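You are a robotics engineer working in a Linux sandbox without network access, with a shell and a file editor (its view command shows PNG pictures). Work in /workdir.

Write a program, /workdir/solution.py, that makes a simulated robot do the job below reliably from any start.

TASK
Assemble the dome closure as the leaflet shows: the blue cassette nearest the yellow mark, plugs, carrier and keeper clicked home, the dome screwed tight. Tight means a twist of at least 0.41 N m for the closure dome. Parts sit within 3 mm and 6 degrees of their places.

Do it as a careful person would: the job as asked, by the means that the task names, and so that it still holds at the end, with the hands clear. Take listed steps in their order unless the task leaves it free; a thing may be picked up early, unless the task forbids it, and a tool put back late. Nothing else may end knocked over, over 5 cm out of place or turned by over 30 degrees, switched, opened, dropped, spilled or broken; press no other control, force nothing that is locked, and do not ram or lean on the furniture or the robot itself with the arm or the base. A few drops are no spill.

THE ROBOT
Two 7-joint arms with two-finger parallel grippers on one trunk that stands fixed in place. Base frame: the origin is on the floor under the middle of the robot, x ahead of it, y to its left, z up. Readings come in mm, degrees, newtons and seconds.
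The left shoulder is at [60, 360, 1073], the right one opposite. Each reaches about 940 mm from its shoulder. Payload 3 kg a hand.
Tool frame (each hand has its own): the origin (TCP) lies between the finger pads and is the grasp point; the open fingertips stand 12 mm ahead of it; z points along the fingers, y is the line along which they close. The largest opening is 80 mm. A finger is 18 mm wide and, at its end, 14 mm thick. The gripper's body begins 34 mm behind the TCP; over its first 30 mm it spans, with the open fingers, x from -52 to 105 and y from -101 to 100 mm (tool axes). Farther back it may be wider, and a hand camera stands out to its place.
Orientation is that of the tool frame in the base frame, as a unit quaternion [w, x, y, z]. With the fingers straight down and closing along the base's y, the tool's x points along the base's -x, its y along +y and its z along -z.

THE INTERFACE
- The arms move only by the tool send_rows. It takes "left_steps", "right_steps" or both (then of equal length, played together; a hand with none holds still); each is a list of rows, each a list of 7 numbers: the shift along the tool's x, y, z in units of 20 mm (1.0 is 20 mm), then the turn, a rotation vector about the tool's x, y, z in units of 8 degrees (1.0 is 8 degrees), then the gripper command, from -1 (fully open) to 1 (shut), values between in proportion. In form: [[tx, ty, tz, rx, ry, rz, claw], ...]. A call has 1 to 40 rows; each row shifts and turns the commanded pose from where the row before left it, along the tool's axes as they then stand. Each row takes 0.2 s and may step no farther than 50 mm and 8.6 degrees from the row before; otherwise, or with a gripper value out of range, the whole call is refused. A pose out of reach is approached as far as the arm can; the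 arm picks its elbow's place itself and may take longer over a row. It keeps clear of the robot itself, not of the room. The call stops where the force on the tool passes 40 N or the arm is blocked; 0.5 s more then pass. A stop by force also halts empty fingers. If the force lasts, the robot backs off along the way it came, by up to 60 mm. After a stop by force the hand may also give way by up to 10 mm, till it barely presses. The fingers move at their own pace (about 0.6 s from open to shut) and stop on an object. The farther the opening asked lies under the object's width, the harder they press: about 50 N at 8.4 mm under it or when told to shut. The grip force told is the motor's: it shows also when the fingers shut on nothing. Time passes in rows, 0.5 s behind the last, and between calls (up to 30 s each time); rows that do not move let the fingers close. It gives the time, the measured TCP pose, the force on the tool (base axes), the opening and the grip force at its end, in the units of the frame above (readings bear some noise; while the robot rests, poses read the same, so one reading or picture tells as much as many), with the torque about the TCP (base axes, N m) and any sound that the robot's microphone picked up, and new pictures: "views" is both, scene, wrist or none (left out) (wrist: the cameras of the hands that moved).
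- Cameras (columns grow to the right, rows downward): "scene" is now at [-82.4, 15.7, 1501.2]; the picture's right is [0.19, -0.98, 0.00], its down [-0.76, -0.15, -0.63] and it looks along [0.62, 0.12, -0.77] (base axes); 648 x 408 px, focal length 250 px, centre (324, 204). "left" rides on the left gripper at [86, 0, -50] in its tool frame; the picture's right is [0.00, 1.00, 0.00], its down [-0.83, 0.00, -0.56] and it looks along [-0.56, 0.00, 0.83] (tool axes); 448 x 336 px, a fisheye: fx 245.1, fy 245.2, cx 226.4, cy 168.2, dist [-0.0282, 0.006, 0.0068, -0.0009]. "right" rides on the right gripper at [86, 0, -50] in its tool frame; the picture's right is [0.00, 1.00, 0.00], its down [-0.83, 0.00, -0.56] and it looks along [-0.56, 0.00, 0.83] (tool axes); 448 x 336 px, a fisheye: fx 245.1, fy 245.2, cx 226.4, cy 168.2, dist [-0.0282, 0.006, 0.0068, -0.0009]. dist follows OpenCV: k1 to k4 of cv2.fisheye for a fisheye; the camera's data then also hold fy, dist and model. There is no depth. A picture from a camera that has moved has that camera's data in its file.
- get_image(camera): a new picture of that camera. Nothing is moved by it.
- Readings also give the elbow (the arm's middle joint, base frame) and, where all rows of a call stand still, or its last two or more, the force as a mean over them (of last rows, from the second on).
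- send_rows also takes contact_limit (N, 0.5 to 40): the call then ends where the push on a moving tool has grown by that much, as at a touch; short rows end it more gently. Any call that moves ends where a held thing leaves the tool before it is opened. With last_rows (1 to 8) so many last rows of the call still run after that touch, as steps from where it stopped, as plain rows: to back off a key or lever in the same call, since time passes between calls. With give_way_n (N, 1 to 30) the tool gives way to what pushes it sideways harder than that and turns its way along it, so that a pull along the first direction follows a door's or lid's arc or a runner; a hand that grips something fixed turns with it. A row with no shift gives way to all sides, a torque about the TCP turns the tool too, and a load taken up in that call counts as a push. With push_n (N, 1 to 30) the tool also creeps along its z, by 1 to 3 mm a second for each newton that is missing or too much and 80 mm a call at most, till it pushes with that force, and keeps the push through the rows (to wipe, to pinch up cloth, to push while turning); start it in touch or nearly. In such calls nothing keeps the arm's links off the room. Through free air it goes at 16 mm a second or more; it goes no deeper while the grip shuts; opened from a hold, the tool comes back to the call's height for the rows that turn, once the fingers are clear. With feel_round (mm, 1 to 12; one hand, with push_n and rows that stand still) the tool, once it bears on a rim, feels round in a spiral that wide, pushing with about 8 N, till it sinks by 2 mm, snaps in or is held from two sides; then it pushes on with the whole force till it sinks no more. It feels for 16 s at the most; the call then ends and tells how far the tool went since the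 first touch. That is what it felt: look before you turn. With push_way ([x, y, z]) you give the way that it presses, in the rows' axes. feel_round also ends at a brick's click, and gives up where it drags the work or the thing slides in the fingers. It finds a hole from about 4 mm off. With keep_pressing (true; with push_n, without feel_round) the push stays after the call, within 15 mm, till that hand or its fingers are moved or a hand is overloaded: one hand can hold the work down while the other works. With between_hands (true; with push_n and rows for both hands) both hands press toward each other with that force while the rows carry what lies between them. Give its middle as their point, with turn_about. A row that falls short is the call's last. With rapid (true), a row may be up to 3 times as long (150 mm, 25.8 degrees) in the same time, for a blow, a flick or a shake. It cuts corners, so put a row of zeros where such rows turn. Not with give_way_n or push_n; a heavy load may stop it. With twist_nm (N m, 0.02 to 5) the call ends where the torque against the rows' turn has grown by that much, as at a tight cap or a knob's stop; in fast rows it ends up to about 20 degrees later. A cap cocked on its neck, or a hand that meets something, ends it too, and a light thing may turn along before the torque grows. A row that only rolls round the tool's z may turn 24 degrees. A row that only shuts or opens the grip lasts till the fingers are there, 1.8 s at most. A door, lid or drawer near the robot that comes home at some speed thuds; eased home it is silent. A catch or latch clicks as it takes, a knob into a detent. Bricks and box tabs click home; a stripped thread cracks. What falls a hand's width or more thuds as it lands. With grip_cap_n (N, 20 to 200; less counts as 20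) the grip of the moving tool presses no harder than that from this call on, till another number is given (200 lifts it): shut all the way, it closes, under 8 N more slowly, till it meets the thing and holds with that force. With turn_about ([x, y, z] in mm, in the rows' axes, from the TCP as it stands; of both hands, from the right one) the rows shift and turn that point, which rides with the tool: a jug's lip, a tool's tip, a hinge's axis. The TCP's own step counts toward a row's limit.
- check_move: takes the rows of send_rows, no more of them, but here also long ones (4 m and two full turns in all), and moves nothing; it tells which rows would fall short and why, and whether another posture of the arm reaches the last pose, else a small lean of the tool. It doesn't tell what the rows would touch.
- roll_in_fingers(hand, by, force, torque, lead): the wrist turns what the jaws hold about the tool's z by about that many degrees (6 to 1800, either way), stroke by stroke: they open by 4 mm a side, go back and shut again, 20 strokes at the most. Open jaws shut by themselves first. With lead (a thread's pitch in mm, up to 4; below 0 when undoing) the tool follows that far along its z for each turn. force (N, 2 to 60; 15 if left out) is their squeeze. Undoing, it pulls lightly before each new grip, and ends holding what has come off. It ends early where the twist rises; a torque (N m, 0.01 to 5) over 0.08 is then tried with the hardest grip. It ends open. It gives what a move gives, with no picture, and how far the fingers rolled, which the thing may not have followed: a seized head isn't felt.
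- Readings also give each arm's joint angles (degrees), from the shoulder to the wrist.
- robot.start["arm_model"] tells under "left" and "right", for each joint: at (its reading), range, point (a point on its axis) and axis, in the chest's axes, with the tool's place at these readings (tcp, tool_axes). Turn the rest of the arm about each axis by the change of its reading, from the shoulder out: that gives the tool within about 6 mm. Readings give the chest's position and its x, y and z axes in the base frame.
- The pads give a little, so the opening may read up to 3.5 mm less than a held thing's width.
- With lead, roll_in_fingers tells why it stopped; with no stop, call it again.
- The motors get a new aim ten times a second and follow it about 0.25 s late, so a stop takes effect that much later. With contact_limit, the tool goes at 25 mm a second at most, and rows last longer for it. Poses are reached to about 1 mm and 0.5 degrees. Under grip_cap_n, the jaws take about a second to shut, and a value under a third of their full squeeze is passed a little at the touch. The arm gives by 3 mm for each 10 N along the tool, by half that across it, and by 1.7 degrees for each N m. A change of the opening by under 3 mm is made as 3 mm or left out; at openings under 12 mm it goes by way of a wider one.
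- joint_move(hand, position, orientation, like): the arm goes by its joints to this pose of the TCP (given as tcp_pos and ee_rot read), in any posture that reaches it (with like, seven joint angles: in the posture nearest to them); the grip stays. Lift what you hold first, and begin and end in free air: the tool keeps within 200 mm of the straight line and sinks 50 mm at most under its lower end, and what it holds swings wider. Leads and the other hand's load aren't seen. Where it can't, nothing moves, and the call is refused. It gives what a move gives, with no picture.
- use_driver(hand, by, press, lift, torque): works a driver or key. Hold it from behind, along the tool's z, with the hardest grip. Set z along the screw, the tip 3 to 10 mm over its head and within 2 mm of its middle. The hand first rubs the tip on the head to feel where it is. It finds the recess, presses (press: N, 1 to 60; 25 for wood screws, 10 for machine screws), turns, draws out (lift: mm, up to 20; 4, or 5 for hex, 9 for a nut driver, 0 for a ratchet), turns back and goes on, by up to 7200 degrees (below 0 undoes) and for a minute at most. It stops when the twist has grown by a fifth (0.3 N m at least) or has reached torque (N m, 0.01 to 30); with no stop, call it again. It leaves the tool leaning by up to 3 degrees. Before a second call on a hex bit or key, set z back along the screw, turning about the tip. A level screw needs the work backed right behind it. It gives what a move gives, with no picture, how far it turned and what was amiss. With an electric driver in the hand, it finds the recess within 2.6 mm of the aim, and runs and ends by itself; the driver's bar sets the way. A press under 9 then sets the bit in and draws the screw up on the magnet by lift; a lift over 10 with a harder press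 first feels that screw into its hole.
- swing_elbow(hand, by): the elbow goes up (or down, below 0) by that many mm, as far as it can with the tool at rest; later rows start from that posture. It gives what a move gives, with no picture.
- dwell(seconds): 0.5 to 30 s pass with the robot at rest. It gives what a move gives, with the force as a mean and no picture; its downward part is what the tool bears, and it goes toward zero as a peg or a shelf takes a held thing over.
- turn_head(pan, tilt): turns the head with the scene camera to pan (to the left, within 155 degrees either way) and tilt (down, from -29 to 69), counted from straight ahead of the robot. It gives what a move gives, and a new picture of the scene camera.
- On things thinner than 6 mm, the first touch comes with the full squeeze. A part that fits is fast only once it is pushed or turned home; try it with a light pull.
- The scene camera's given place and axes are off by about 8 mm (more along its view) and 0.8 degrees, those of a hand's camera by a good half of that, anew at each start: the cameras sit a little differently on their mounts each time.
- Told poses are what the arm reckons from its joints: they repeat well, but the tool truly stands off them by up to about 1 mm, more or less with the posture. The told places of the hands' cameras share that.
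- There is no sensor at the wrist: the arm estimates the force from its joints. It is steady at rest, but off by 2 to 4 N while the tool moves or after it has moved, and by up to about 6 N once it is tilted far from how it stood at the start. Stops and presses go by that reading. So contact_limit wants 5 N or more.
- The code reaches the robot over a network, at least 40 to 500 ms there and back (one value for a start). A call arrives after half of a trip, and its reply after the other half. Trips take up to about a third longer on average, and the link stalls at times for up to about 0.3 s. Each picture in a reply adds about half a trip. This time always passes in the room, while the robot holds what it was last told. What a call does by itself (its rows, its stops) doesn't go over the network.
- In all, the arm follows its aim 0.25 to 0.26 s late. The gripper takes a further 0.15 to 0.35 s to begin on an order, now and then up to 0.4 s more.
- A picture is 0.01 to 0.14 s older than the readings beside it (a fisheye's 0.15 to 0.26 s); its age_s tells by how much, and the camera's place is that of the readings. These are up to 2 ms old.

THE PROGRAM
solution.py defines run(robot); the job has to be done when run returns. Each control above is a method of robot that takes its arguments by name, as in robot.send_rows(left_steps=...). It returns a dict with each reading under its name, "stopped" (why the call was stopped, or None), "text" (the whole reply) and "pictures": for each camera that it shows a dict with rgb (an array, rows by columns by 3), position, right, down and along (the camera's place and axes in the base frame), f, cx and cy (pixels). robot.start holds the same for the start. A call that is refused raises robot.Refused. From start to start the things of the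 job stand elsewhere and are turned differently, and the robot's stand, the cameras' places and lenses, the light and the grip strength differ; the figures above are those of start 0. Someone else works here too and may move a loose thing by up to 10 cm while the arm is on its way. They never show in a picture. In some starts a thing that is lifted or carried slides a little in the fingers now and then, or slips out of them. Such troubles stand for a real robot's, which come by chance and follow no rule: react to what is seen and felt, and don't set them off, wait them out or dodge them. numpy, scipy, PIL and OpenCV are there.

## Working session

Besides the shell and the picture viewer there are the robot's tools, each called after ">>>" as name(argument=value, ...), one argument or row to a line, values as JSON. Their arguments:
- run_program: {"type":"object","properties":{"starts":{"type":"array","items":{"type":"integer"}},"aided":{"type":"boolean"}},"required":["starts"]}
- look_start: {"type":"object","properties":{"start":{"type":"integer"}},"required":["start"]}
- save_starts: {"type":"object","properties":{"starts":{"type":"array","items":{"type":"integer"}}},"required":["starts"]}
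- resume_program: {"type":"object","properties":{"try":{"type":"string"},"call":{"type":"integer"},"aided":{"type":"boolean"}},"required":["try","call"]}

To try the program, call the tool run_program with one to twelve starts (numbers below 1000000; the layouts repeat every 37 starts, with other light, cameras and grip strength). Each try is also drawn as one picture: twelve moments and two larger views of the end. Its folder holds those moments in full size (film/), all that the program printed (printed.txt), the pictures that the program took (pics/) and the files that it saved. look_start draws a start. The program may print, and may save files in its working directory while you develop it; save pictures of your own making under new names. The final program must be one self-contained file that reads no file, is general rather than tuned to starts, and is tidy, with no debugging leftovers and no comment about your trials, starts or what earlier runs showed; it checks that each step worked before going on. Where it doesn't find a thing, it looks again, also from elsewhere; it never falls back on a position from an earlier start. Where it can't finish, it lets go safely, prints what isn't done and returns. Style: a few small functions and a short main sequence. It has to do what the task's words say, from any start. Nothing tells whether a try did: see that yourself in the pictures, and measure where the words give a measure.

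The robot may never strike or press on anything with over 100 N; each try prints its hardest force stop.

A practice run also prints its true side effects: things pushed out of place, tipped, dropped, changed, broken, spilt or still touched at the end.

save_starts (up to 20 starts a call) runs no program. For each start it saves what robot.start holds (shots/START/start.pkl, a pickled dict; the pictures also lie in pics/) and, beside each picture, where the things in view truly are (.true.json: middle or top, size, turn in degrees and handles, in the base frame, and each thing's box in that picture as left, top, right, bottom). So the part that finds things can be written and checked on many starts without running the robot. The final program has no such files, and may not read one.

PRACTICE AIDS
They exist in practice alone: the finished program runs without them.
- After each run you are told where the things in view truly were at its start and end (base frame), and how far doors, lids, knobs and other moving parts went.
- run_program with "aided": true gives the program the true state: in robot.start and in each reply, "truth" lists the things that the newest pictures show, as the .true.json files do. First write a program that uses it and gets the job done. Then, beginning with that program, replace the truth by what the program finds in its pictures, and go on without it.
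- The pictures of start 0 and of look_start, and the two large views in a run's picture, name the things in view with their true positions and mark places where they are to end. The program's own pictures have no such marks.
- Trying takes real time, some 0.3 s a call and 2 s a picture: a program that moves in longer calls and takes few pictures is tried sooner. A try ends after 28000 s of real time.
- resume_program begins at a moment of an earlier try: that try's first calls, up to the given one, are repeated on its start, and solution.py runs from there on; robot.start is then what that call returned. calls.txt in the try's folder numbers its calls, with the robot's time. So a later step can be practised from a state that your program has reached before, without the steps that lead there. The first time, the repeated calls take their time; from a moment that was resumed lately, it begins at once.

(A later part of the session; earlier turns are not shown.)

```bash
cd /workdir/dev; ls; wc -l p*.py; cat build.sh; cat p00_head.py p10_geom.py p20_parts.py
```

```text
build.sh
c1.py
c2.py
c3.py
cl.py
e1.py
e2.py
e3.py
e4.py
ed.py
f1.py
f2.py
f3.py
f4.py
f5.py
f6.py
fake.py
h1.py
h2.py
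h3.py
h4.py
kin0.py
lg.py
lib0.py
load.py
m1.pkl
m1.py
m2.py
m3.pkl
m3.py
m4.py
m5.py
meas.py
mkres.py
o.sh
p00_head.py
p10_geom.py
p20_parts.py
p30_vision.py
p40_arm.py
p50_plan.py
p55_find.py
p60_bench.py
p70_steps.py
p80_screw.py
pv.py
q1.py
q2.py
rp.py
sh2.py
sheet.py
sv.py
sv2.py
t1.py
t10.py
t11.py
t12.py
t13.py
t2.py
t3.py
t4.py
t5.py
t6.py
t7.py
t8.py
t9.py
u1.py
u2.py
u3.py
u4.py
u5.py
u6.py
u7.py
u8.py
u9.py
v1.py
v2.py
v3.py
v4.py
v5.py
v6.py
vis0.py
x1.py
x2.py
x3.py
x4.py
x5.py
x6.py
x_lib.py
x_log.py
x_res.py
x_truth.py
   14 p00_head.py
  161 p10_geom.py
   47 p20_parts.py
  170 p30_vision.py
  232 p40_arm.py
  188 p50_plan.py
  107 p55_find.py
  119 p60_bench.py
  289 p70_steps.py
  116 p80_screw.py
   10 pv.py
 1453 total
#!/bin/bash
# build.sh [extra files]  -> solution.py
cd /workdir/dev; cat p[0-9]*.py "$@" > ../solution.py; python -m py_compile ../solution.py && rm -rf ../__pycache__
"""Assembles the dome closure: ring, plugs, carrier, cassettes, keeper, dome."""
from collections import namedtuple
from contextlib import suppress
from copy import copy
from functools import cached_property, lru_cache, reduce
from itertools import islice, permutations, product
from operator import itemgetter

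import cv2
import numpy as np
from scipy.fft import irfft2, rfft2
from scipy.spatial.transform import Rotation


# ---------------------------------------------------------------- geometry
# Lengths are in mm, angles in degrees; a pose is a 4 x 4 matrix.

TABLE = 740.0
UP = np.array([0.0, 0.0, 1.0])
inv = np.linalg.inv


def unit(v):
    v = np.asarray(v, float)
    return v / np.maximum(np.linalg.norm(v, axis=-1, keepdims=True), 1e-9)


def shift(x=0.0, y=0.0, z=0.0):
    pose = np.eye(4)
    pose[:3, 3] = x, y, z
    return pose


def turn(x=0.0, y=0.0, z=0.0):
    pose = np.eye(4)
    pose[:3, :3] = cv2.Rodrigues(np.radians([float(x), float(y), float(z)]))[0]
    return pose


def nudge(six):
    return shift(*six[:3]) @ turn(*six[3:6])


def turn_between(a, b):
    """Rotation vector that takes pose a to pose b, in a's axes."""
    return Rotation.from_matrix(a[:3, :3].T @ b[:3, :3]).as_rotvec(degrees=True)


def apply(pose, points):
    return np.asarray(points, float) @ pose[:3, :3].T + pose[:3, 3]


def lifted(pose, height):
    return shift(z=height) @ pose


def apart(a, b):
    """How far poses differ, with a degree counted as 2 mm."""
    return np.linalg.norm((a - b)[..., :3, :] * [81, 81, 81, 1], axis=(-2, -1))


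def lean(pose):
    """How far a tool's fingers are from pointing straight down."""
    return np.degrees(np.arccos(np.clip(-pose[..., 2, 2], -1, 1)))


def box(x0, x1, y0, y1, z0, z1, solid=True, seen=True):
    low, high = np.array([x0, y0, z0], float), np.array([x1, y1, z1], float)
    return Block(False, (low + high) / 2, np.abs(high - low) / 2, solid, seen)


def cyl(r, z0, z1, x=0.0, y=0.0, solid=True, seen=True):
    return Block(True, np.array([x, y, (z0 + z1) / 2]), np.array([r, r, (z1 - z0) / 2]), solid, seen)


Block = namedtuple("Block", "round mid half solid seen")


class Shape:
    """Boxes and upright cylinders, added or cut away in turn; 'seen' ones give edges to match."""

    def __init__(self, *blocks):
        self.blocks = blocks
        low = np.min([b.mid - b.half for b in blocks], axis=0)
        high = np.max([b.mid + b.half for b in blocks], axis=0)
        self.mid, self.half = (low + high) / 2, (high - low) / 2
        self.cell = max(self.half.max() / 14, 1.2)

    def distance(self, points):
        result = np.full(points.shape[:-1], 1e6)
        for b in self.blocks:
            d = np.abs(points - b.mid)
            if b.round:
                parts = [np.hypot(d[..., 0], d[..., 1]) - b.half[0], d[..., 2] - b.half[2]]
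            else:
                parts = [d[..., i] - b.half[i] for i in range(3)]
            d = np.sqrt(sum(np.maximum(p, 0) ** 2 for p in parts)) + np.minimum(reduce(np.maximum, parts), 0)
            result = np.minimum(result, d) if b.solid else np.maximum(result, -d)
        return result

    def _spread(self, length):
        n = max(int(length / min(0.8 * self.cell, 2.5)), 1)
        return (np.arange(n) + 0.5) / n * 2 - 1

    @cached_property
    def creases(self):
        """Points on the sharp outer edges, and the edges' directions there."""
        points, ways = [], []
        for b in (b for b in self.blocks if b.seen):
            if b.round:
                for end, a in product((-1, 1), np.pi * self._spread(2 * np.pi * b.half[0])):
                    points.append(b.mid + b.half * [np.cos(a), np.sin(a), end])
                    ways.append([-np.sin(a), np.cos(a), 0])
                continue
            for axis, s, t in product(range(3), (-1, 1), (-1, 1)):
                for u in self._spread(2 * b.half[axis]):
                    points.append(b.mid + b.half * np.roll([u, s, t], axis))
                    ways.append(np.eye(3)[axis])
        points, ways = np.array(points), np.array(ways)
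        a = unit(np.cross(ways, UP) + np.abs(ways[:, 2:]) * [1, 0, 0])
        b = np.cross(ways, a)
        filled = sum(self.distance(points + 0.2 * (s * a + t * b)) < 0 for s, t in product((-1, 1), repeat=2))
        return points[filled == 1], ways[filled == 1]

    @cached_property
    def skin(self):
        """Points on the solid blocks' edges and flanks, for finding collisions."""
        points = []
        for b in (b for b in self.blocks if b.solid):
            if b.round:
                angles, heights = np.arange(24) * np.pi / 12, np.linspace(-1, 1, 2 + int(b.half[2] / 10))
                points += [b.mid + b.half * [np.cos(a), np.sin(a), h] for a, h in product(angles, heights)]
            else:
                points += [b.mid + b.half * np.roll([u, s, t], axis) for axis, s, t in product(range(3), (-1, 1), (-1, 1))
                           for u in np.linspace(-1, 1, 3 + int(b.half[axis] / 5))]
        return np.array(points)

    @cached_property
    def cloud(self):
        """Points that lie densely over the whole surface, for drawing silhouettes."""
        grid = np.stack(np.meshgrid(*(np.linspace(m - h, m + h, 2 + int(3 * h / self.cell))
                                      for m, h in zip(self.mid, self.half - 0.2))), -1).reshape(-1, 3)
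        return grid[np.abs(self.distance(grid) / self.cell + 0.4) < 0.4]

    def gap(self, pose, other, other_pose, enough=40.0):
        """The distance to another shape (below 0 where they overlap), counted up to 'enough'."""
        result, relative = enough, inv(other_pose) @ pose
        for a, b, a_in_b in ((self, other, relative), (other, self, inv(relative))):
            points = apply(a_in_b, a.skin)
            near = (np.abs(points - b.mid) < b.half + result).all(1)
            result = b.distance(points[near]).min(initial=result)
        return result

    def outline(self, eye):
        """The creases, and the cylinders' flanks as seen from the eye."""
        points, ways = map(list, self.creases)
        for b in (b for b in self.blocks if b.round and b.solid and b.seen):
            d = eye[:2] - b.mid[:2]
            if np.hypot(*d) > 1.05 * b.half[0]:
                for side, u in product((-1, 1), self._spread(2 * b.half[2])):
                    a = np.arctan2(d[1], d[0]) + side * np.arccos(b.half[0] / np.hypot(*d))
                    points.append(b.mid + b.half * [np.cos(a), np.sin(a), u])
                    ways.append(UP)
        return np.array(points), np.array(ways)

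    def crossed(self, starts, ways, reach):
        """Whether each ray passes through the shape within its reach."""
        ways = np.where(np.abs(ways) < 1e-9, 1e-9, ways)
        a, b = (self.mid - self.half - starts) / ways, (self.mid + self.half - starts) / ways
        enter = np.maximum(np.minimum(a, b).max(1), 0)
        leave = np.minimum(np.maximum(a, b).min(1), reach)
        hit = enter < leave
        depth = enter[hit, None] + (leave - enter)[hit, None] * np.linspace(0.02, 1, 40) ** 1.6
        hit[hit] = (self.distance(starts[hit, None] + depth[..., None] * ways[hit, None]) < -0.12).any(1)
        return hit


# ---------------------------------------------------------------- the parts
# Each part's frame has its origin under its middle and stands as the part is assembled.
# The base's lugs lie along its x; its yellow mark is on the -y side.

BASE = Shape(
    cyl(45, 0, 16, seen=False), cyl(53, 16, 23.6, seen=False), cyl(42, 23.6, 42, seen=False),
    box(-57, 57, -11, 11, 4, 23.6, seen=False), box(-93, 93, -11, 11, 4, 23.6),
    cyl(3.9, 4, 23.6, x=82.1, solid=False), cyl(3.9, 4, 23.6, x=-82.1, solid=False),
    cyl(40, 42, 44.3), box(-32.2, 32.2, -18.2, 18.2, 44.3, 52), box(-30.5, 30.5, -16.5, 16.5, 44.3, 52, solid=False),
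    *(cyl(r, 44.3, 51.2, y=y, solid=r > 8) for y in (-29, 29) for r in (9.2, 7.2)))
RING = Shape(cyl(49, 0, 8), cyl(42.9, 0, 8, solid=False))
PLUG = Shape(cyl(6, 0, 7.9), cyl(7.95, 7.9, 21.5))
CARRIER = Shape(box(-29, 29, -15, 15, 0, 67.6), box(-21.1, 21.1, -15, 15, 9.5, 67.6, solid=False))
CASSETTE = Shape(box(-24.5, 24.5, -3, 3, 0, 79.8))
KEEPER = Shape(box(-27.9, 27.9, -15.4, 15.4, 0, 13.7))
DOME = Shape(cyl(47, 0, 116), cyl(43.7, 0, 112, solid=False), cyl(47, 116, 118, seen=False),
             cyl(41, 118, 125, seen=False), cyl(31, 125, 130, seen=False), cyl(21.9, 130, 144))
STAND = Shape(box(-36, 36, -64, 64, 0, 8), *(box(-28.2, 28.2, y - 6.5, y + 6.5, 8, 26) for y in (-42, 0, 42)))
LEAFLET = Shape(box(-210.3, 210.3, 0, 2, 3.5, 306.5), box(-210, 210, 2, 80, 40, 290, seen=False),
                *(box(-201, 201, 0, 0.5, z, z + 87, solid=False) for z in (11.5, 99.5, 187.5)))

# The edges of one finger that its hand's camera sees, from the face of its pad.
FINGER_EDGES = np.array([
    [8.59, 1.01, 9.23, 8.69, 8.01, 9.28], [8.79, 9.48, -4.5, 8.55, 9.47, 8.49],
    [-8.93, 1.0, -5.83, -9.05, 6.99, -5.91], [7.0, 8.13, -6.32, -7.0, 8.12, -6.31],
    [8.84, 9.2, -8.18, 9.8, 15.78, -19.65], [8.74, 14.31, 8.0, 8.73, 14.47, -3.99],
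    [9.22, 16.03, -7.35, 9.74, 24.23, -20.49], [-9.46, 9.18, -8.14, -10.39, 14.56, -17.22]]).reshape(-1, 2, 3)
CAMERA_MOUNT = shift(86, 0, -50.6) @ turn(y=-34.2) @ turn(z=90)


class Fingers(Shape):
    """A hand's fingers and body, in its tool frame."""

    def __init__(self, opening):
        self.pad = opening / 2
        steps = ((0, 15.5, -7, 12.2), (7, 22, -16, -7), (11, 27, -36, -16))
        super().__init__(box(-22, 22, -103, 103, -110, -33),
                         *(box(-10, 10, s * (self.pad + a - 0.5), s * (self.pad + b), z0, z1)
                           for s in (-1, 1) for a, b, z0, z1 in steps))

    def outline(self, eye):
        ends = FINGER_EDGES + [0, self.pad, 0]
        a, b = np.concatenate([ends, ends * [1, -1, 1]]).transpose(1, 0, 2)
        t = np.linspace(0, 1, 10)[:, None, None]
        return (a + t * (b - a)).reshape(-1, 3), np.tile(unit(b - a), (10, 1))
```

```bash
cd /workdir/dev; cat p30_vision.py p40_arm.py
```

```text
# ---------------------------------------------------------------- measuring poses in pictures

CREASE = 0.3
Fit = namedtuple("Fit", "pose quality count")


def sample(image, pixels, how=cv2.INTER_CUBIC):
    p = np.atleast_2d(*np.clip(np.moveaxis(pixels, -1, 0), -1e4, 1e4).astype(np.float32))
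    return cv2.remap(image, *p, how, borderMode=cv2.BORDER_REPLICATE)


def tints(rgb):
    """Each pixel's lightness, redness and blueness against the table's, which is warmer than the hand's grey."""
    values = np.log(rgb + 4) @ np.float32([[1 / 12, 1, 0], [1 / 12, -1, -1], [1 / 12, 0, 1]])
    tan = np.median(values[-8:-2, 150:300], (0, 1)) + np.float32([0, 0.11, -0.17])
    for reach in (0.12, 0.06):
        near = (np.linalg.norm((values - tan)[..., 1:], axis=2) < reach) & (values[..., 0] > tan[0] - 0.2)
        tan = np.median(values[near], 0) if near.sum() > 1000 else tan
    return np.maximum(values - tan, np.float32([-0.3, -9, -9]))


class View:
    """A hand camera's picture with its pose, and the shapes (with their poses) that may hide things in it."""

    def __init__(self, picture, pose, blockers=()):
        self.lens, self.pose, self.eye, self.blockers = picture, pose, pose[:3, 3], list(blockers)
        self.rgb = cv2.GaussianBlur(picture["rgb"].astype(np.float32), (0, 0), 0.7)
        self.tints = tints(self.rgb)

    def toward(self, thing, *blockers):
        """This view, with all the other things as blockers too."""
        view = copy(self)
        view.blockers = [*self.blockers, *blockers, *((t.shape, t.pose) for t in thing.others)]
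        return view

    def project(self, points):
        lens, c = self.lens, (points - self.eye) @ self.pose[:3, :3]
        r = np.hypot(c[..., 0], c[..., 1])
        angle = np.arctan2(r, c[..., 2])
        scale = angle * np.polyval([*lens["dist"][::-1], 1], np.minimum(angle, 1.5) ** 2) / np.maximum(r, 1e-9)
        return c[..., :2] * scale[..., None] * [lens["f"], lens["fy"]] + [lens["cx"], lens["cy"]]

    def shows(self, pixels):
        middle = np.array(self.rgb.shape[1::-1]) / 2
        return (np.abs(pixels - middle) < middle - 4).all(-1) & (np.linalg.norm(pixels - middle, axis=-1) < 240)

    def likeness(self, points, *colours):
        """How much the picture has one of these colours where the points lie, from 0 to 1."""
        seen, best = sample(self.tints, self.project(points)), 0
        for colour in colours:
            scale = np.minimum(np.linalg.norm(seen, axis=-1), 0.6 * np.linalg.norm(colour)) if any(colour) else 0.15
            best = np.maximum(best, 1 / (1 + (np.linalg.norm(seen - colour, axis=-1) / (scale + 1e-6)) ** 4))
        return best

    def hidden(self, points, blockers):
        ways, reach = unit(self.eye - points), np.linalg.norm(self.eye - points, axis=1)
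        result = np.zeros(len(points), bool)
        for shape, pose in blockers:
            result |= shape.crossed(apply(inv(pose), points), ways @ pose[:3, :3], reach)
        return result

    @cached_property
    def depths(self):
        """Roughly how far each pixel sees before one of the known things is in the way."""
        result = np.full(self.rgb.shape[:2], 1e4, np.float32)
        for shape, pose in self.blockers:
            points = apply(pose, shape.cloud)
            pixels, far = self.project(points), np.linalg.norm(points - self.eye, axis=1)
            keep = self.shows(pixels)
            if keep.any():
                own = np.full_like(result, 1e4)
                np.minimum.at(own, tuple(pixels[keep].astype(int).T[::-1]), np.float32(far[keep]))
                dot = int(shape.cell * self.lens["f"] / np.median(far[keep]) * 0.45) * 2 + 3
                result = np.minimum(result, cv2.erode(own, np.ones((dot, dot))))
        return result

    def sees(self, points):
        pixels = self.project(points)
        return self.shows(pixels) & (sample(self.depths, pixels, cv2.INTER_NEAREST) > np.linalg.norm(points - self.eye, axis=-1))

    def edges(self, shape, pose):
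        """The shape's visible edge points (in its frame), their pixels, the edges' normals there, and their weights.

        An edge counts for less where it is foreshortened, and where it is only a crease within the outline.
        """
        eye = apply(inv(pose), self.eye)
        points, ways = shape.outline(eye)
        pixels, rays = self.project(apply(pose, points)), unit(points - eye)
        along = self.project(apply(pose, points + 0.1 * ways)) - pixels
        keep, weights = self.shows(pixels), np.ones(len(points))
        if not isinstance(shape, Fingers):
            keep[keep] = ~self.hidden(apply(pose, points[keep]), [(shape, pose), *self.blockers])
            weights = np.linalg.norm(np.cross(ways, rays), axis=1) * np.where(shape.distance(points + rays) < 0, CREASE, 1)
        return points[keep], pixels[keep], unit(along[keep])[:, ::-1] * [-1, 1], weights[keep]

    def contrast(self, pixels, normals, span):
        """Colour change per pixel along each normal, at half-pixel offsets within the span."""
        offsets = np.arange(-2 * span - 1, 2 * span + 2) / 2
        line = pixels[:, None] + offsets[:, None] * normals[:, None]
        side = normals[:, None, ::-1] * [1, -1]
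        profile = sum(sample(self.rgb, line + k * side) for k in (-1, 0, 1)) / 3
        return offsets[1:-1], np.linalg.norm(profile[:, 2:] - profile[:, :-2], axis=2)


def nearest_edges(offsets, contrast, reach):
    """For each profile, the offset of the likeliest edge and a weight for its strength."""
    before, at, after = contrast[:, :-2], contrast[:, 1:-1], contrast[:, 2:]
    score = at / (at + 15) * ((at > before) & (at >= after)) * np.exp(-0.5 * (offsets[1:-1] / reach) ** 2)
    pick = np.arange(len(score)), score.argmax(1)
    a, b, c = before[pick], at[pick], after[pick]
    fine = np.clip(0.25 * (a - c) / np.minimum(a - 2 * b + c, -1e-6), -0.25, 0.25)
    return offsets[1:-1][pick[1]] + fine, b ** 2 / (b ** 2 + 10 ** 2) * (score[pick] > 0)


def linearise(sights, place, x, span):
    """Contrast profiles across the model's edges, how each edge moves with the six freedoms, and its share."""
    profiles, slopes, shares = [], [], []
    for view, shape, offset in sights:
        points, pixels, normals, weights = view.edges(shape, place(x) @ offset)
        if len(points):
            offsets, contrast = view.contrast(pixels, normals, span)
            moved = [view.project(apply(place(x + 0.01 * d) @ offset, points)) for d in np.eye(6)]
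            profiles.append(contrast)
            slopes.append(((np.array(moved) - pixels) * normals).sum(-1).T / 0.01)
            shares += list(weights)
    return (offsets, np.vstack(profiles), np.vstack(slopes), np.divide(shares, sum(shares))) if profiles else None


def best_guess(offsets, contrast, slopes, shares, slack):
    """Of many random displacements, the one that lays the most model edges on picture edges."""
    peaks = cv2.dilate(contrast, np.ones((1, 5))) <= contrast
    score = cv2.GaussianBlur((peaks * contrast / (contrast + 15)).astype(np.float32), (11, 1), 2.2) * 5.5
    rng, best = np.random.default_rng(0), np.zeros(6)
    for spread in (1.0, 0.25):
        tries = best + rng.normal(size=(2500, 6)) * slack * spread * np.linspace(0, 1.3, 2500)[:, None] ** 0.5
        column = np.clip(np.rint((tries @ slopes.T - offsets[0]) * 2).astype(int), 0, len(offsets) - 1)
        total = score[np.arange(len(score)), column] @ shares - 0.004 * ((tries / slack) ** 2).sum(1)
        best = tries[total.argmax()]
    return best


def refine(sights, pose, frame, slack, search=16, worth=25):
    """Fits a pose to the edges in the sights (view, shape, offset); slack is its doubt along and about frame's axes.

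    Neighbouring edge points err alike, so together they count for no more than 'worth' separate ones.
    """
    slack, rest, x = np.array(slack, float), inv(frame) @ pose, np.zeros(6)

    def place(x):
        return frame @ nudge(x) @ rest

    model = linearise(sights, place, x, search) if search else None
    if model:
        x = best_guess(*model, slack)
    for reach in (2.0, 1.3, 0.9, 0.9):
        model = linearise(sights, place, x, 5)
        if not model:
            return Fit(pose, 0.0, 0)
        found, strength = nearest_edges(*model[:2], reach)
        slopes, shares, step = *model[2:], np.zeros(6)
        for _ in range(5):
            weight = min(worth, len(found)) * shares * strength / reach ** 2
            weight /= (1 + ((slopes @ step - found) / (0.6 * reach)) ** 2) ** 2
            normal = slopes.T @ (slopes * weight[:, None]) + np.diag(slack ** -2)
            step = np.linalg.solve(normal, slopes.T @ (weight * found) - x / slack ** 2)
        x = x + step
    agree = np.abs(slopes @ step - found) < 0.8
    return Fit(place(x), float(shares @ (strength * agree)), len(found))


# ---------------------------------------------------------------- the arms

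DOWN = turn(y=180)
HAND = Shape(box(-21, 21, -103, 103, -112, -34), box(-52, -21, -18, 18, -86, -46), cyl(48, -290, -112),
             box(21, 106, -22, 22, -90, -47), box(106, 119, -22, 22, -90, -62))


class Trouble(Exception):
    """A step did not go as it should."""


class Moved(Trouble):
    """A thing is no longer where it was seen."""


class Chain:
    """An arm's kinematics, for many postures at once."""

    def __init__(self, model, chest):
        self.rest = np.radians(model["at"])
        self.low, self.high = np.radians(model["range"]).T
        self.low[3] = max(self.low[3], np.radians(20))  # the elbow is stretched out before its stop
        self.points, self.axes = np.add(model["point"], chest), unit(model["axis"])
        self.tool = shift(*np.add(model["tcp"], chest))
        self.tool[:3, :3] = Rotation.from_matrix(np.transpose(model["tool_axes"])).as_matrix()

    def forward(self, angles):
        """Tool poses, and a point on and the direction of each joint's axis."""
        pose, points, axes = np.tile(np.eye(4), (len(angles), 1, 1)), [], []
        for point, axis, angle in zip(self.points, self.axes, (angles - self.rest).T[..., None, None]):
            points.append(pose[:, :3, :3] @ point + pose[:, :3, 3])
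            axes.append(pose[:, :3, :3] @ axis)
            k = np.cross(np.eye(3), axis)
            pose[:, :3, :3] = pose[:, :3, :3] @ (np.eye(3) + np.sin(angle) * k + (1 - np.cos(angle)) * k @ k)
            pose[:, :3, 3] = points[-1] - pose[:, :3, :3] @ point
        return pose @ self.tool, np.stack(points, 1), np.stack(axes, 1)

    def strain(self, angles):
        """A cost that grows near the joints' limits and as the elbow swings out, and its slope."""
        half = (self.high - self.low) / 2
        u, swing = (angles - self.low) / half - 1, angles * [0, 0, 1, 0, 0, 0, 0]
        return (2 * u ** 8 + 0.1 * u ** 2 + 0.3 * swing ** 2).sum(1), (16 * u ** 7 + 0.2 * u) / half + 0.6 * swing

    def solve(self, goals, angles):
        """Joint angles for the goals, found from the given ones, and their strain (inf if out of reach)."""
        for ease in [0.12] * 30 + [0] * 6:
            pose, points, axes = self.forward(angles)
            twist = Rotation.from_matrix(goals[:, :3, :3] @ pose[:, :3, :3].transpose(0, 2, 1)).as_rotvec()
            error = np.hstack([(goals - pose)[:, :3, 3] / 300, twist])
            moves = np.concatenate([np.cross(axes, pose[:, None, :3, 3] - points) / 300, axes], 2)
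            step = -ease * self.strain(angles)[1].clip(-1, 1)
            rest = error - (step[:, None] @ moves)[:, 0]
            step += (moves @ np.linalg.solve(moves.transpose(0, 2, 1) @ moves + 0.002 * np.eye(6), rest[..., None]))[..., 0]
            step /= np.maximum(1, np.abs(step).max(1, keepdims=True) / 0.5)
            angles = np.clip(angles + step, self.low + 0.12, self.high - 0.12)
        return angles, np.where(np.linalg.norm(error, axis=1) < 0.003, self.strain(angles)[0], np.inf)

    def postures(self, goals):
        """The least strained joint angles for each goal, and that strain."""
        seeds = self.rest * [1, 1, 0, 1, 0, 1, 0] + np.radians([[0] * 6 + [roll] for roll in (-150, -45, 60)])
        angles, strain = self.solve(np.repeat(goals, 3, axis=0), np.tile(seeds, (len(goals), 1)))
        best = np.arange(len(goals)) * 3 + strain.reshape(-1, 3).argmin(1)
        return angles[best], strain[best]


@lru_cache(maxsize=None)
def fingers(opening):
    return Fingers(opening)


def clearance(things, tool, opening, joints=None, load=None):
    """The least distance of a hand, its forearm (given the joints' points) and its load from the things."""
    bodies = [(HAND, tool), (fingers(round(opening)), tool)] + ([(load.shape, tool @ load.in_hand)] if load else [])
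    least = min(apply(tool, HAND.skin)[:, 2].min() - TABLE, 40)
    for thing in (t for t in things if t.pose is not None and t is not load):
        for shape, pose in bodies:
            least = shape.gap(pose, thing.shape, thing.pose, least) if least > 0 else least
        if joints is not None:
            forearm = np.linspace(joints[3], joints[4], 6)
            least = min(least, thing.shape.distance(apply(inv(thing.pose), forearm)).min() - 95, joints[4, 2] - TABLE - 85)
    return least


class Arm:
    """One arm: its readings, its camera and its moves among the things."""

    def __init__(self, robot, side, things):
        self.robot, self.side, self.things, self.reply = robot, side, things, robot.start
        self.chain = Chain(robot.start["arm_model"][side], robot.start["chest position"])
        self.mount, self.opening, self.load, self.clicks, self.tried = CAMERA_MOUNT, 80.0, None, 0, []
        self.outward = 1 if side == "left" else -1
        self.home = shift(300, 660 * self.outward, 1130) @ DOWN

    def read(self, name):
        return np.array(self.reply[f"{self.side}_{name}"], float)

    @property
    def pose(self):
        pose = shift(*self.read("tcp_pos"))
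        pose[:3, :3] = Rotation.from_quat(np.roll(self.read("ee_rot"), -1)).as_matrix()
        return pose

    @property
    def width(self):
        return float(self.read("width"))

    @property
    def angles(self):
        return np.radians(self.read("joint angles"))

    def order(self, control, **arguments):
        """Calls one of the robot's controls; returns why it was stopped, if so."""
        try:
            self.reply = control(**arguments)
        except self.robot.Refused as refusal:
            raise Trouble(str(refusal))
        self.clicks += any(word in str(self.reply.get("heard")) for word in ("snap", "click"))
        if self.load:
            self.load.pose = self.pose @ self.load.in_hand
        return self.reply["stopped"]

    def send(self, steps, **options):
        """Plays steps (mm and degrees, in the tool's axes); returns why they were stopped, if so."""
        claw = float(np.clip(1 - self.opening / 40, -1, 1))
        rows = [[*map(float, np.divide(step, [20, 20, 20, 8, 8, 8])), claw] for step in steps]
        return self.order(self.robot.send_rows, **{f"{self.side}_steps": rows}, **options)

    def grip(self, opening, **options):
        self.opening = min(opening, 80.0)
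        self.send([np.zeros(6)], **options)
        return self.width

    def glide(self, *goals, pace=25.0, **options):
        """Moves the tool in straight lines through the goals, by 'pace' mm a row; returns why it stopped, if so."""
        steps = []
        for start, goal in zip((self.pose, *goals), goals):
            way, twist = (inv(start) @ goal)[:3, 3], turn_between(start, goal)
            n = int(max(np.linalg.norm(way) / pace, np.linalg.norm(twist) / 8.4)) + 1
            steps += [np.r_[apply(turn(*-twist * i / n), way), twist] / n for i in range(n)]
        for first in range(0, len(steps), 40):
            if self.send(steps[first:first + 40], **options):
                break
        return self.reply["stopped"]

    def move(self, *goals, **options):
        if self.glide(*goals, **options) or apart(self.pose, goals[-1]) > 8:
            raise Trouble(self.reply["stopped"] or f"the {self.side} arm falls short")

    def push(self, force):
        """Presses straight down with this force for a moment."""
        self.send([np.zeros(6)] * 7, push_n=force, push_way=(-self.pose[2, :3]).tolist())
        say(self, f'push{force}')

    def look(self):
        self.send([np.zeros(6)], views="wrist")
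        return View(self.reply["pictures"][self.side], self.pose @ self.mount, [(fingers(round(self.width)), self.pose)])

    def headroom(self, tool, joints):
        """How far a pose on the way must be raised to pass everything."""
        for rise in range(0, 330, 15):
            pose = lifted(tool, rise)
            lowest = apply(pose @ self.load.in_hand, self.load.shape.skin)[:, 2].min() if self.load else np.inf
            if min(lowest, pose[2, 3] - 25) > TABLE + 12 and \
                    clearance(self.things, pose, self.width, joints + rise * UP, self.load) > 18:
                return rise
        raise Trouble("no free way")

    def route(self, goal, angles, straight):
        """Stops on the way to the goal, no higher than need be, and their postures."""
        start = self.pose
        legs = 1 + int(max(np.linalg.norm((goal - start)[:3, 3]) / 160, np.abs(angles - self.angles).max() / 0.7))
        postures = np.linspace(self.angles, angles, 5 * legs + 1)
        path, joints, _ = self.chain.forward(postures)
        offsets = straight * (np.linspace(start[:3, 3], goal[:3, 3], len(path)) - path[:, :3, 3])
        path[:, :3, 3] += offsets
        path[0], path[-1] = start, goal
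        rises = [self.headroom(*at) for at in zip(path, joints + offsets[:, None])]
        floor = path[::5, 2, 3] + [max(rises[max(k - 4, 0):k + 5]) for k in range(0, len(path), 5)]
        path[::5, 2, 3] = np.minimum(np.maximum.accumulate(floor), np.maximum.accumulate(floor[::-1])[::-1])
        return path[::5], postures[::5]

    def travel(self, goal, angles=None):
        """Goes over the things to the goal, in short legs so that the arm takes the planned postures."""
        angles = self.chain.postures(goal[None])[0][0] if angles is None else angles
        stops, postures = self.route(goal, angles, straight=True)
        if np.isinf(self.chain.solve(stops, postures)[1]).any():
            note('CURVED', self.side, show(self.pose), show(goal))
            stops, postures = self.route(goal, angles, straight=False)
        self.glide(stops[0])
        for stop, posture in zip(stops[1:], postures[1:]):
            self.swing(stop, posture)
        self.move(goal, pace=15, contact_limit=12)

    def swing(self, goal, angles):
        """Goes to the goal by the joints, in the posture nearest to these angles; if that is refused, by rows."""
        quaternion = np.roll(Rotation.from_matrix(goal[:3, :3]).as_quat(), 1)
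        try:
            stopped = self.order(self.robot.joint_move, hand=self.side, position=goal[:3, 3].tolist(),
                                 orientation=quaternion.tolist(), like=np.degrees(angles).tolist())
        except Trouble:
            note('REFUSED', self.side, show(self.pose), show(goal))
            stopped = self.glide(goal, contact_limit=15)
        if stopped:
            raise Trouble(stopped)

    @property
    def parked(self):
        return apart(self.pose, self.home) < 20

    def park(self):
        if not self.parked:
            self.travel(self.home)

    def calibrate(self):
        """Finds how the camera sits on the hand from the edges of its own fingers, turning from a busy background."""
        for heading in (0, -50, 50, -100, 100):
            if heading:
                self.travel(shift(450, 300 * self.outward, 1080) @ turn(z=heading) @ DOWN)
            sights = []
            for opening in (20, 50, 80):
                self.grip(opening)
                sights.append((View(self.look().lens, CAMERA_MOUNT), Fingers(self.width), np.eye(4)))
            starts = (CAMERA_MOUNT @ shift(*offset) @ inv(CAMERA_MOUNT)
                      for offset in product((-9, -3, 3, 9), (-9, -3, 3, 9), range(-18, 19, 6)))
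            fit = max((refine(sights, start, CAMERA_MOUNT, [4, 4, 4, 0.4, 0.4, 0.4], worth=500) for start in starts),
                      key=lambda f: f.quality)
            if fit.quality > 0.66:
                self.mount = inv(fit.pose) @ CAMERA_MOUNT
                return
        raise Trouble(f"the {self.side} camera doesn't show its fingers")
```

```bash
cd /workdir/dev; cat p50_plan.py p55_find.py
```

```text
# ---------------------------------------------------------------- ways to hold and move a part

# A grip's pose is the tool's, in the part's frame. A kind of part may be put down in its 'rests' and may also
# have fallen into its 'falls'; let go in one of its 'tips', it sinks onto a rest. It looks the same in all its 'likes'.
# Counted up from its seat, it enters at 'entry', has room for the fingers at 'drop', and is guided from 'catch'.
# One that clicks home has a 'press': the fingertips on its top.
Grip = namedtuple("Grip", "pose width opening cost")
Kind = namedtuple("Kind", "shape rests falls likes grips entry drop catch press tips",
                  defaults=([], [np.eye(4)], [], 0, 0, 0, None, []))
Way = namedtuple("Way", "cost arm grip tool angles")
Move = namedtuple("Move", "cost pick goal")


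def grips(frame, width, opening, pitches, cost=0.0):
    """Grips that close along the frame's y, pitched about it; below 0 the camera is on the lower side."""
    return [Grip(frame @ turn(y=pitch) @ DOWN, width, opening, cost + abs(pitch) / 500) for pitch in pitches]


UPRIGHT, ACROSS, ENDWISE, HALF_TURN = np.eye(4), turn(z=90), turn(x=-90), turn(z=180)
ROUND, TWO_WAY = [turn(z=angle) for angle in range(0, 360, 15)], [UPRIGHT, HALF_TURN]
EITHER_END = TWO_WAY + [shift(z=79.8) @ turn(x=180) @ like for like in TWO_WAY]
KINDS = {
    "leaflet": Kind(LEAFLET, [turn(x=-29.5)]),
    "stand": Kind(STAND, [UPRIGHT], [], TWO_WAY),
    "base": Kind(BASE, [UPRIGHT], [], TWO_WAY,
                 grips(shift(85, 0, 20), 22, 42, [50, 55]) + grips(shift(-85, 0, 20), 22, 42, [-10, -19, -32])),
    "ring": Kind(RING, [UPRIGHT], [], ROUND,
                 grips(shift(0, 46, 13.7), 6, 26, [0]) + grips(shift(0, 46, 16), 6, 26, [25], 0.5), entry=28, drop=28),
    "plug": Kind(PLUG, [shift(z=7.9) @ turn(y=90)], [UPRIGHT, shift(z=21.1) @ turn(y=180)], ROUND,
                 grips(shift(z=22), 15.8, 32, [-45, 0]) +
                 grips(shift(z=14.5), 15.8, 32, [-65, -90, 90, 115, 135, -132], 0.2) +
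                 grips(shift(z=10.5) @ ENDWISE, 21.3, 38, [0], 0.3) +
                 grips(shift(z=10.5) @ ENDWISE @ HALF_TURN, 21.3, 38, [0], 0.3),
                 entry=7, drop=3, catch=4, press=Grip(shift(z=33.7) @ DOWN, 1, 0, 0), tips=[turn(y=112)]),
    "carrier": Kind(CARRIER, [shift(z=15) @ turn(x=90), UPRIGHT], [shift(z=29) @ turn(y=90)], TWO_WAY,
                    grips(shift(z=57) @ ACROSS, 58, 76, [-45, 0]) +
                    grips(shift(z=30) @ ACROSS, 58, 76, [-65, -90, 90, 115, 135]) +
                    grips(shift(0, 6, 4.8) @ ENDWISE, 9.5, 26, [0, 30], 0.3) +
                    grips(shift(0, 6, 4.8) @ ENDWISE @ HALF_TURN, 9.5, 26, [0, 30], 0.3),
                    entry=8, catch=8.5, press=Grip(shift(z=79.8) @ ACROSS @ DOWN, 38, 38, 0)),
    "cassette": Kind(CASSETTE, [shift(z=3) @ turn(x=90)], [shift(z=8)], EITHER_END,
                     grips(shift(0, -6, 74) @ ACROSS, 49, 64, [0]) + grips(shift(0, 6, 74) @ ACROSS, 49, 64, [0]) +
                     grips(shift(0, 12, 80) @ ACROSS, 49, 64, [-45], 0.5) + grips(shift(0, 11, 40) @ ACROSS, 49, 64, [-90]),
                     entry=58, catch=12, tips=[turn(x=45), turn(x=-45)]),
    "keeper": Kind(KEEPER, [UPRIGHT], [], TWO_WAY,
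                   grips(shift(z=13.7), 31, 48, [0, 20, 40]) + grips(shift(z=13.7) @ ACROSS, 56, 74, [0, 20, 40], 0.1),
                   entry=12, catch=4.5, press=Grip(shift(z=25.9) @ ACROSS @ DOWN, 16, 16, 0)),
    "dome": Kind(DOME, [UPRIGHT, shift(z=47) @ turn(y=90)], [], ROUND,
                 grips(shift(z=143.7), 46, 62, [0]) + grips(shift(z=146.5), 46, 62, [-25, -45, -65]) +
                 grips(shift(-8, 0, 141), 46, 62, [-90], 0.3) + grips(shift(0, 45.3, 1), 3.5, 24, [120, 135, 150], 1.5),
                 entry=100, catch=9),
}
TAN, BLACK, GREY, WHITE = (0, 0, 0), (-0.27, -0.08, 0.2), (-0.05, -0.09, 0.18), (0.08, -0.07, 0.15)
RED, ORANGE, GREEN, BLUE = (-0.14, 0.7, 0.07), (-0.12, 0.4, -0.18), (-0.16, -0.5, -0.19), (-0.18, -0.4, 0.55)


class Thing:
    """One of the things on the table; its seat is its assembled pose in the base's frame."""

    def __init__(self, things, name, kind, colour, seat=None):
        self.things, self.name, self.kind, self.colour, self.seat = things, name, KINDS[kind], colour, seat
        self.shape, self.pose, self.mounted, self.grip, self.in_hand = self.kind.shape, None, {}, None, None
        things.append(self)

    @property
    def others(self):
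        return [t for t in self.things if t not in self.pieces and t.pose is not None]

    @property
    def pieces(self):
        """The thing and all that is mounted on it, with their poses in its frame."""
        return {self: UPRIGHT, **self.mounted}

    @property
    def middle(self):
        return apply(self.pose, self.shape.mid)

    def put(self, pose):
        for piece, offset in self.pieces.items():
            piece.pose = pose @ offset

    def supposing(self, pose, question):
        """The answer to a question if the thing had this pose."""
        before = self.pose
        self.put(pose)
        answer = question()
        self.put(before)
        return answer


def off_table(tool, opening):
    """The tool pose, raised as far as its fingertips need."""
    corners = list(product((-9, 9), (-opening / 2 - 14, opening / 2 + 14), [12.2]))
    return lifted(tool, max(TABLE + 1.5 - apply(tool, corners)[:, 2].min(), 0))


def workable(tool):
    """Whether the wrist is clear of both shoulders, and the hand's lean and its jaws' slant suit its height."""
    height, wrist = tool[2, 3] - TABLE, apply(tool, -200 * UP)
    return np.hypot(wrist[0] - 60, abs(wrist[1]) - 360) > 190 and \
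        lean(tool) < (92 if height > 120 else 68) and abs(tool[2, 1]) < (0.72 if height > 35 else 0.15)


def best_way(arm, thing, grip, tools, opening, rise):
    """Of these tool poses, the one that the arm can come to and leave most easily, and has tried least; None if none."""
    tools = np.array([off_table(t, opening) for t in tools if workable(t)])
    if not len(tools):
        return None
    angles, strain = arm.chain.postures(tools)
    if np.isfinite(strain).any():
        near = np.concatenate([tools @ shift(z=-50), lifted(tools, rise)])
        strain = np.maximum(strain, arm.chain.solve(near, np.tile(angles, (2, 1)))[1].reshape(2, -1).max(0))
    for tool in arm.tried:
        strain += 0.5 * (apart(tools, tool) < 50) + 0.3 * (np.linalg.norm((tools - tool)[:, :3, 3], axis=1) < 50)
    others, best = [t for t in arm.things if t is not thing], None
    for k in np.argsort(strain)[:np.isfinite(strain).sum()]:
        if best and best.cost < strain[k] + 0.1:
            break
        tool, joints = tools[k], arm.chain.forward(angles[k:k + 1])[1][0]
        room = min(clearance(others, tool, opening, joints), clearance(others, tool, grip.width - 1) + 0.5)
        for pose in (tool @ shift(z=-25), tool @ shift(z=-50), lifted(tool, 40)):
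            room = min(room, clearance(others, pose, opening)) if room > 0 else room
        cost = strain[k] + 2 / (1 + max(room, 0)) + abs(tool[2, 1])
        if room > 0 and (not best or cost < best.cost):
            best = Way(cost, arm, grip, tool, angles[k])
    return best


def pickups(arms, thing, pose, skews=(0,)):
    """The ways to take hold of the thing where it has this pose."""
    found = (best_way(arm, thing, grip, [pose @ like @ grip.pose @ turn(z=skew)
                                         for like, skew in product(thing.kind.likes, skews)], grip.opening, 40)
             for arm in arms for grip in thing.kind.grips)
    return sorted(filter(None, found), key=lambda way: way.cost + way.grip.cost)


def placing(arm, thing, grip, in_hand, goal, hover=30):
    """The best way to set the thing at the goal, in any of its like turns."""
    tools = [goal @ like @ inv(in_hand) for like in thing.kind.likes]
    return best_way(arm, thing, grip, tools, grip.width + 10, thing.kind.entry + 20 if goal[2, 3] > TABLE + 35 else hover)


def cheapest_move(picks, thing, pose, goal):
    best = None
    for pick in picks:
        cost = pick.cost + pick.grip.cost
        if best and best.cost < cost + 0.1:
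            break
        place = placing(pick.arm, thing, pick.grip, inv(pick.tool) @ pose, goal)
        if place and (not best or cost + place.cost < best.cost):
            best = Move(cost + place.cost, pick, goal)
    return best


def stages(thing, spots):
    """Poses in which to put the thing down for a new grip: roomy and near ones first."""
    points = np.c_[spots, np.full(len(spots), TABLE + 12)]
    room = np.min([t.shape.distance(apply(inv(t.pose), points)) for t in thing.others], axis=0)
    merit, places = np.minimum(room - thing.shape.half.max(), 60) - 0.2 * np.linalg.norm(spots - [520, 0], axis=1), []
    for _ in range(6):
        places.append(spots[merit.argmax()])
        merit[np.linalg.norm(spots - places[-1], axis=1) < 70] = -np.inf
    for rests, (x, y) in product((thing.kind.rests, thing.kind.tips), places):
        for rest, yaw in product(rests, (0, 45, -45, 90, -90, 180)):
            centred = shift(*-apply(rest, thing.shape.mid)[:2], -apply(rest, thing.shape.skin)[:, 2].min()) @ rest
            top = np.degrees(np.arctan2(rest[1, 2], rest[0, 2]))
            pose = shift(x, y, TABLE) @ turn(z=180 - top + yaw) @ centred
            if all(thing.shape.gap(pose, t.shape, t.pose, 12) >= 12 for t in thing.others):
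                yield pose


def plan(arms, thing, seat, stages):
    """The next move for the thing: to its seat, or else to one of the stages, where it can be taken better."""
    picks = pickups(arms, thing, thing.pose)
    best, makeshift = cheapest_move(picks, thing, thing.pose, seat), None
    picks = picks or [way for way in pickups(arms, thing, thing.pose, skews=(-25, 25))
                      if fingers(way.grip.opening).gap(way.tool, thing.shape, thing.pose) > 0]
    for tried, stage in enumerate(stages if picks else []):
        if best and best.cost < 3 + tried / 3:
            break
        first = cheapest_move(picks, thing, thing.pose, stage)
        second = first and cheapest_move(pickups(arms, thing, stage), thing, stage, seat)
        makeshift = makeshift or first
        if second and (not best or first.cost + second.cost + 0.5 < best.cost):
            best = first._replace(cost=first.cost + second.cost + 0.5)
    return best or makeshift


# ---------------------------------------------------------------- finding things by colour and silhouette

def level_grid(centre, cell, n):
    steps = np.arange(-n, n + 1) * cell
    return centre + np.dstack([*np.meshgrid(steps, steps), np.zeros((2 * n + 1,) * 2)])


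def charts(view, thing, grid):
    """Where on the grid the view is free, where it shows the thing's colours, and where the table's."""
    seen = view.sees(grid)
    return seen, view.likeness(grid, *{piece.colour for piece in thing.pieces}) * seen, view.likeness(grid, TAN) * seen


def patches(view, thing, most=3):
    """Points low over the table where the view shows a patch of about the thing's colour and size."""
    size = thing.shape.half.max()
    cell = max(size / 4, 5)
    grid = level_grid([*apply(view.pose, 200 * UP)[:2], TABLE + thing.shape.half.min()], cell, int(520 / cell))
    _, colour, table = charts(view, thing, grid)
    within, around, on_table = (cv2.GaussianBlur(chart, (0, 0), spread * size / cell)
                                for chart, spread in ((colour, 0.7), (colour, 1.4), (table, 1.4)))
    blob = (within - around) * (0.1 + on_table)
    peaks = (blob >= cv2.dilate(blob, np.ones((7, 7)))) & (blob > 0.003)
    return grid[peaks][np.argsort(-blob[peaks])[:most]]


def silhouette(view, thing, rest, point):
    """The resting pose near the line of sight to the point that fills its colour best, with a score."""
    shape, cell, eye, mid = thing.shape, thing.shape.cell, view.eye, apply(rest, thing.shape.mid)
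    centre = eye + (point - eye) * (eye[2] - TABLE - mid[2]) / (eye[2] - point[2])
    seen, colour, table = charts(view, thing, level_grid(centre, cell, 39))
    gains = np.float32([colour - 0.5 * seen, 0.5 * seen - colour + 0.3 * table])
    cloud = np.vstack([apply(offset, piece.shape.cloud) for piece, offset in thing.pieces.items()])
    poses = [shift(*centre[:2], TABLE) @ turn(z=yaw) @ shift(*-mid[:2]) @ rest for yaw in range(0, 360, 12)]
    stencils = np.zeros((len(poses), 2, 53, 53), np.float32)
    for pose, (inside, around) in zip(poses, stencils):
        rays = apply(pose, cloud) - eye
        x, y = (np.rint((eye[i] - centre[i] + rays[:, i] * (centre[2] - eye[2]) / np.minimum(rays[:, 2], -1)) / cell) for i in (0, 1))
        keep = np.maximum(np.abs(x), np.abs(y)) <= 26
        inside[26 + y[keep].astype(int), 26 + x[keep].astype(int)] = 1
        filled = cv2.dilate(inside, np.ones((3, 3)))
        inside[:], around[:] = cv2.erode(filled, np.ones((3, 3))), cv2.dilate(filled, np.ones((7, 7))) - filled
    stencils /= stencils.sum((2, 3), keepdims=True) + 1
    scores = irfft2((rfft2(gains, (80, 80)) * rfft2(stencils, (80, 80)).conj()).sum(1))[:, :27, :27]
    tops = scores.max((1, 2))
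    peaks = [k for k in np.argsort(-tops) if tops[k] >= max(tops[k - 1], tops[(k + 1) % len(tops)], tops.max() - 0.15)]
    return [(tops[k], shift(*(np.array(cv2.minMaxLoc(scores[k])[3]) - 13) * cell) @ poses[k]) for k in peaks[:3]]


def measure(views, thing, pose, slack, frame=None, search=16):
    """Fits the thing, with all that is mounted on it, to the views; its slack counts along the base's axes or frame's."""
    pieces = thing.pieces.items()
    sights = [(view.toward(thing, *((p.shape, pose @ o) for p, o in pieces if p is not piece)), piece.shape, offset)
              for view in views for piece, offset in pieces]
    return refine(sights, pose, shift(*apply(pose, thing.shape.mid)) if frame is None else frame, slack, search)


def guesses(views, thing):
    """Distinct resting poses whose silhouettes match in one of the views, with their scores; the best first."""
    shape, found, kept = thing.shape, [], []
    for view in (v.toward(thing) for v in views):
        for point, rest in product(patches(view, thing), thing.kind.rests + thing.kind.falls):
            score, pose = silhouette(view, thing, rest, point)[0]
            found += silhouette(view, thing, rest, apply(pose, shape.mid)) if score > 0.3 else []
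    for score, pose in sorted(found, key=lambda f: -f[0]):
        middle, corner = apply(pose, [shape.mid, shape.mid + shape.half])
        free = all(t.shape.distance(apply(inv(t.pose), middle)) > 0.7 * shape.half.min() for t in thing.others)
        if free and sum(np.abs(corner - k).max() < 3 * shape.cell for k in kept) < 2:
            kept.append(corner)
            yield score, pose


def sheet_guesses(views, thing):
    """Likewise for the leaflet: a white sheet that faces the robot, with the table before it."""
    rest, across = thing.kind.rests[0], range(-195, 196, 65)
    cues = [(apply(rest, list(product(across, [0], (15, 100, 187, 290)))), WHITE, 2),
            (apply(rest, list(product((-230, 230), [0], (60, 150, 240)))), WHITE, -0.5),
            (np.array(list(product(across, [-18], [0]))), TAN, 1)]
    poses = np.array([turn(z=bearing - 90) @ shift(0, far, TABLE) @ turn(z=yaw)
                      for bearing, far, yaw in product(range(-50, 51, 2), range(600, 1150, 25), range(-56, 57, 7))])
    scores = np.zeros(len(poses))
    for view, (points, colour, weight) in product(views, cues):
        points = points @ poses[:, :3, :3].transpose(0, 2, 1) + poses[:, None, :3, 3]
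        scores += weight * np.mean((view.likeness(points, colour) - 0.5) * view.sees(points), axis=1) / len(views)
    return ((scores[k], poses[k] @ rest) for k in np.argsort(-scores))


def find(views, thing):
    """Looks for the thing anywhere within reach in these views; returns whether it is found."""
    fits, doubt, last = [], 1.5 + thing.shape.cell, thing.pose
    poses = list(islice((sheet_guesses if thing.shape is LEAFLET else guesses)(views, thing), 10))
    for score, pose in poses + ([] if last is None else [(poses[0][0] if poses else 0, last)]):
        if fits and score < fits[0][0] - 0.3:
            continue
        fit = measure(views, thing, pose, [doubt, doubt, 0.5, 0.3, 0.3, 5])
        moved = 0 if last is None else min(np.linalg.norm((fit.pose - last)[:2, 3]), 200)
        if fit.quality > 0.4 and fit.pose[0, 3] > 180 and np.hypot(*fit.pose[:2, 3]) < 1150:
            fits.append((score, 0.3 * score + fit.quality + 0.15 * np.log(fit.count) - moved / 1000, fit))
    if fits:
        fit = max(fits, key=lambda f: f[1])[2]
        likes = fit.pose @ np.array([turn(z=a) for a in range(360)] if thing.kind.likes is ROUND else thing.kind.likes)
        like = fit.pose if last is None else min(likes, key=lambda p: np.linalg.norm(turn_between(last, p)))
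        note(thing.name, 'found', fit._replace(pose=like), last)
        thing.put(like)
    return bool(fits)
```

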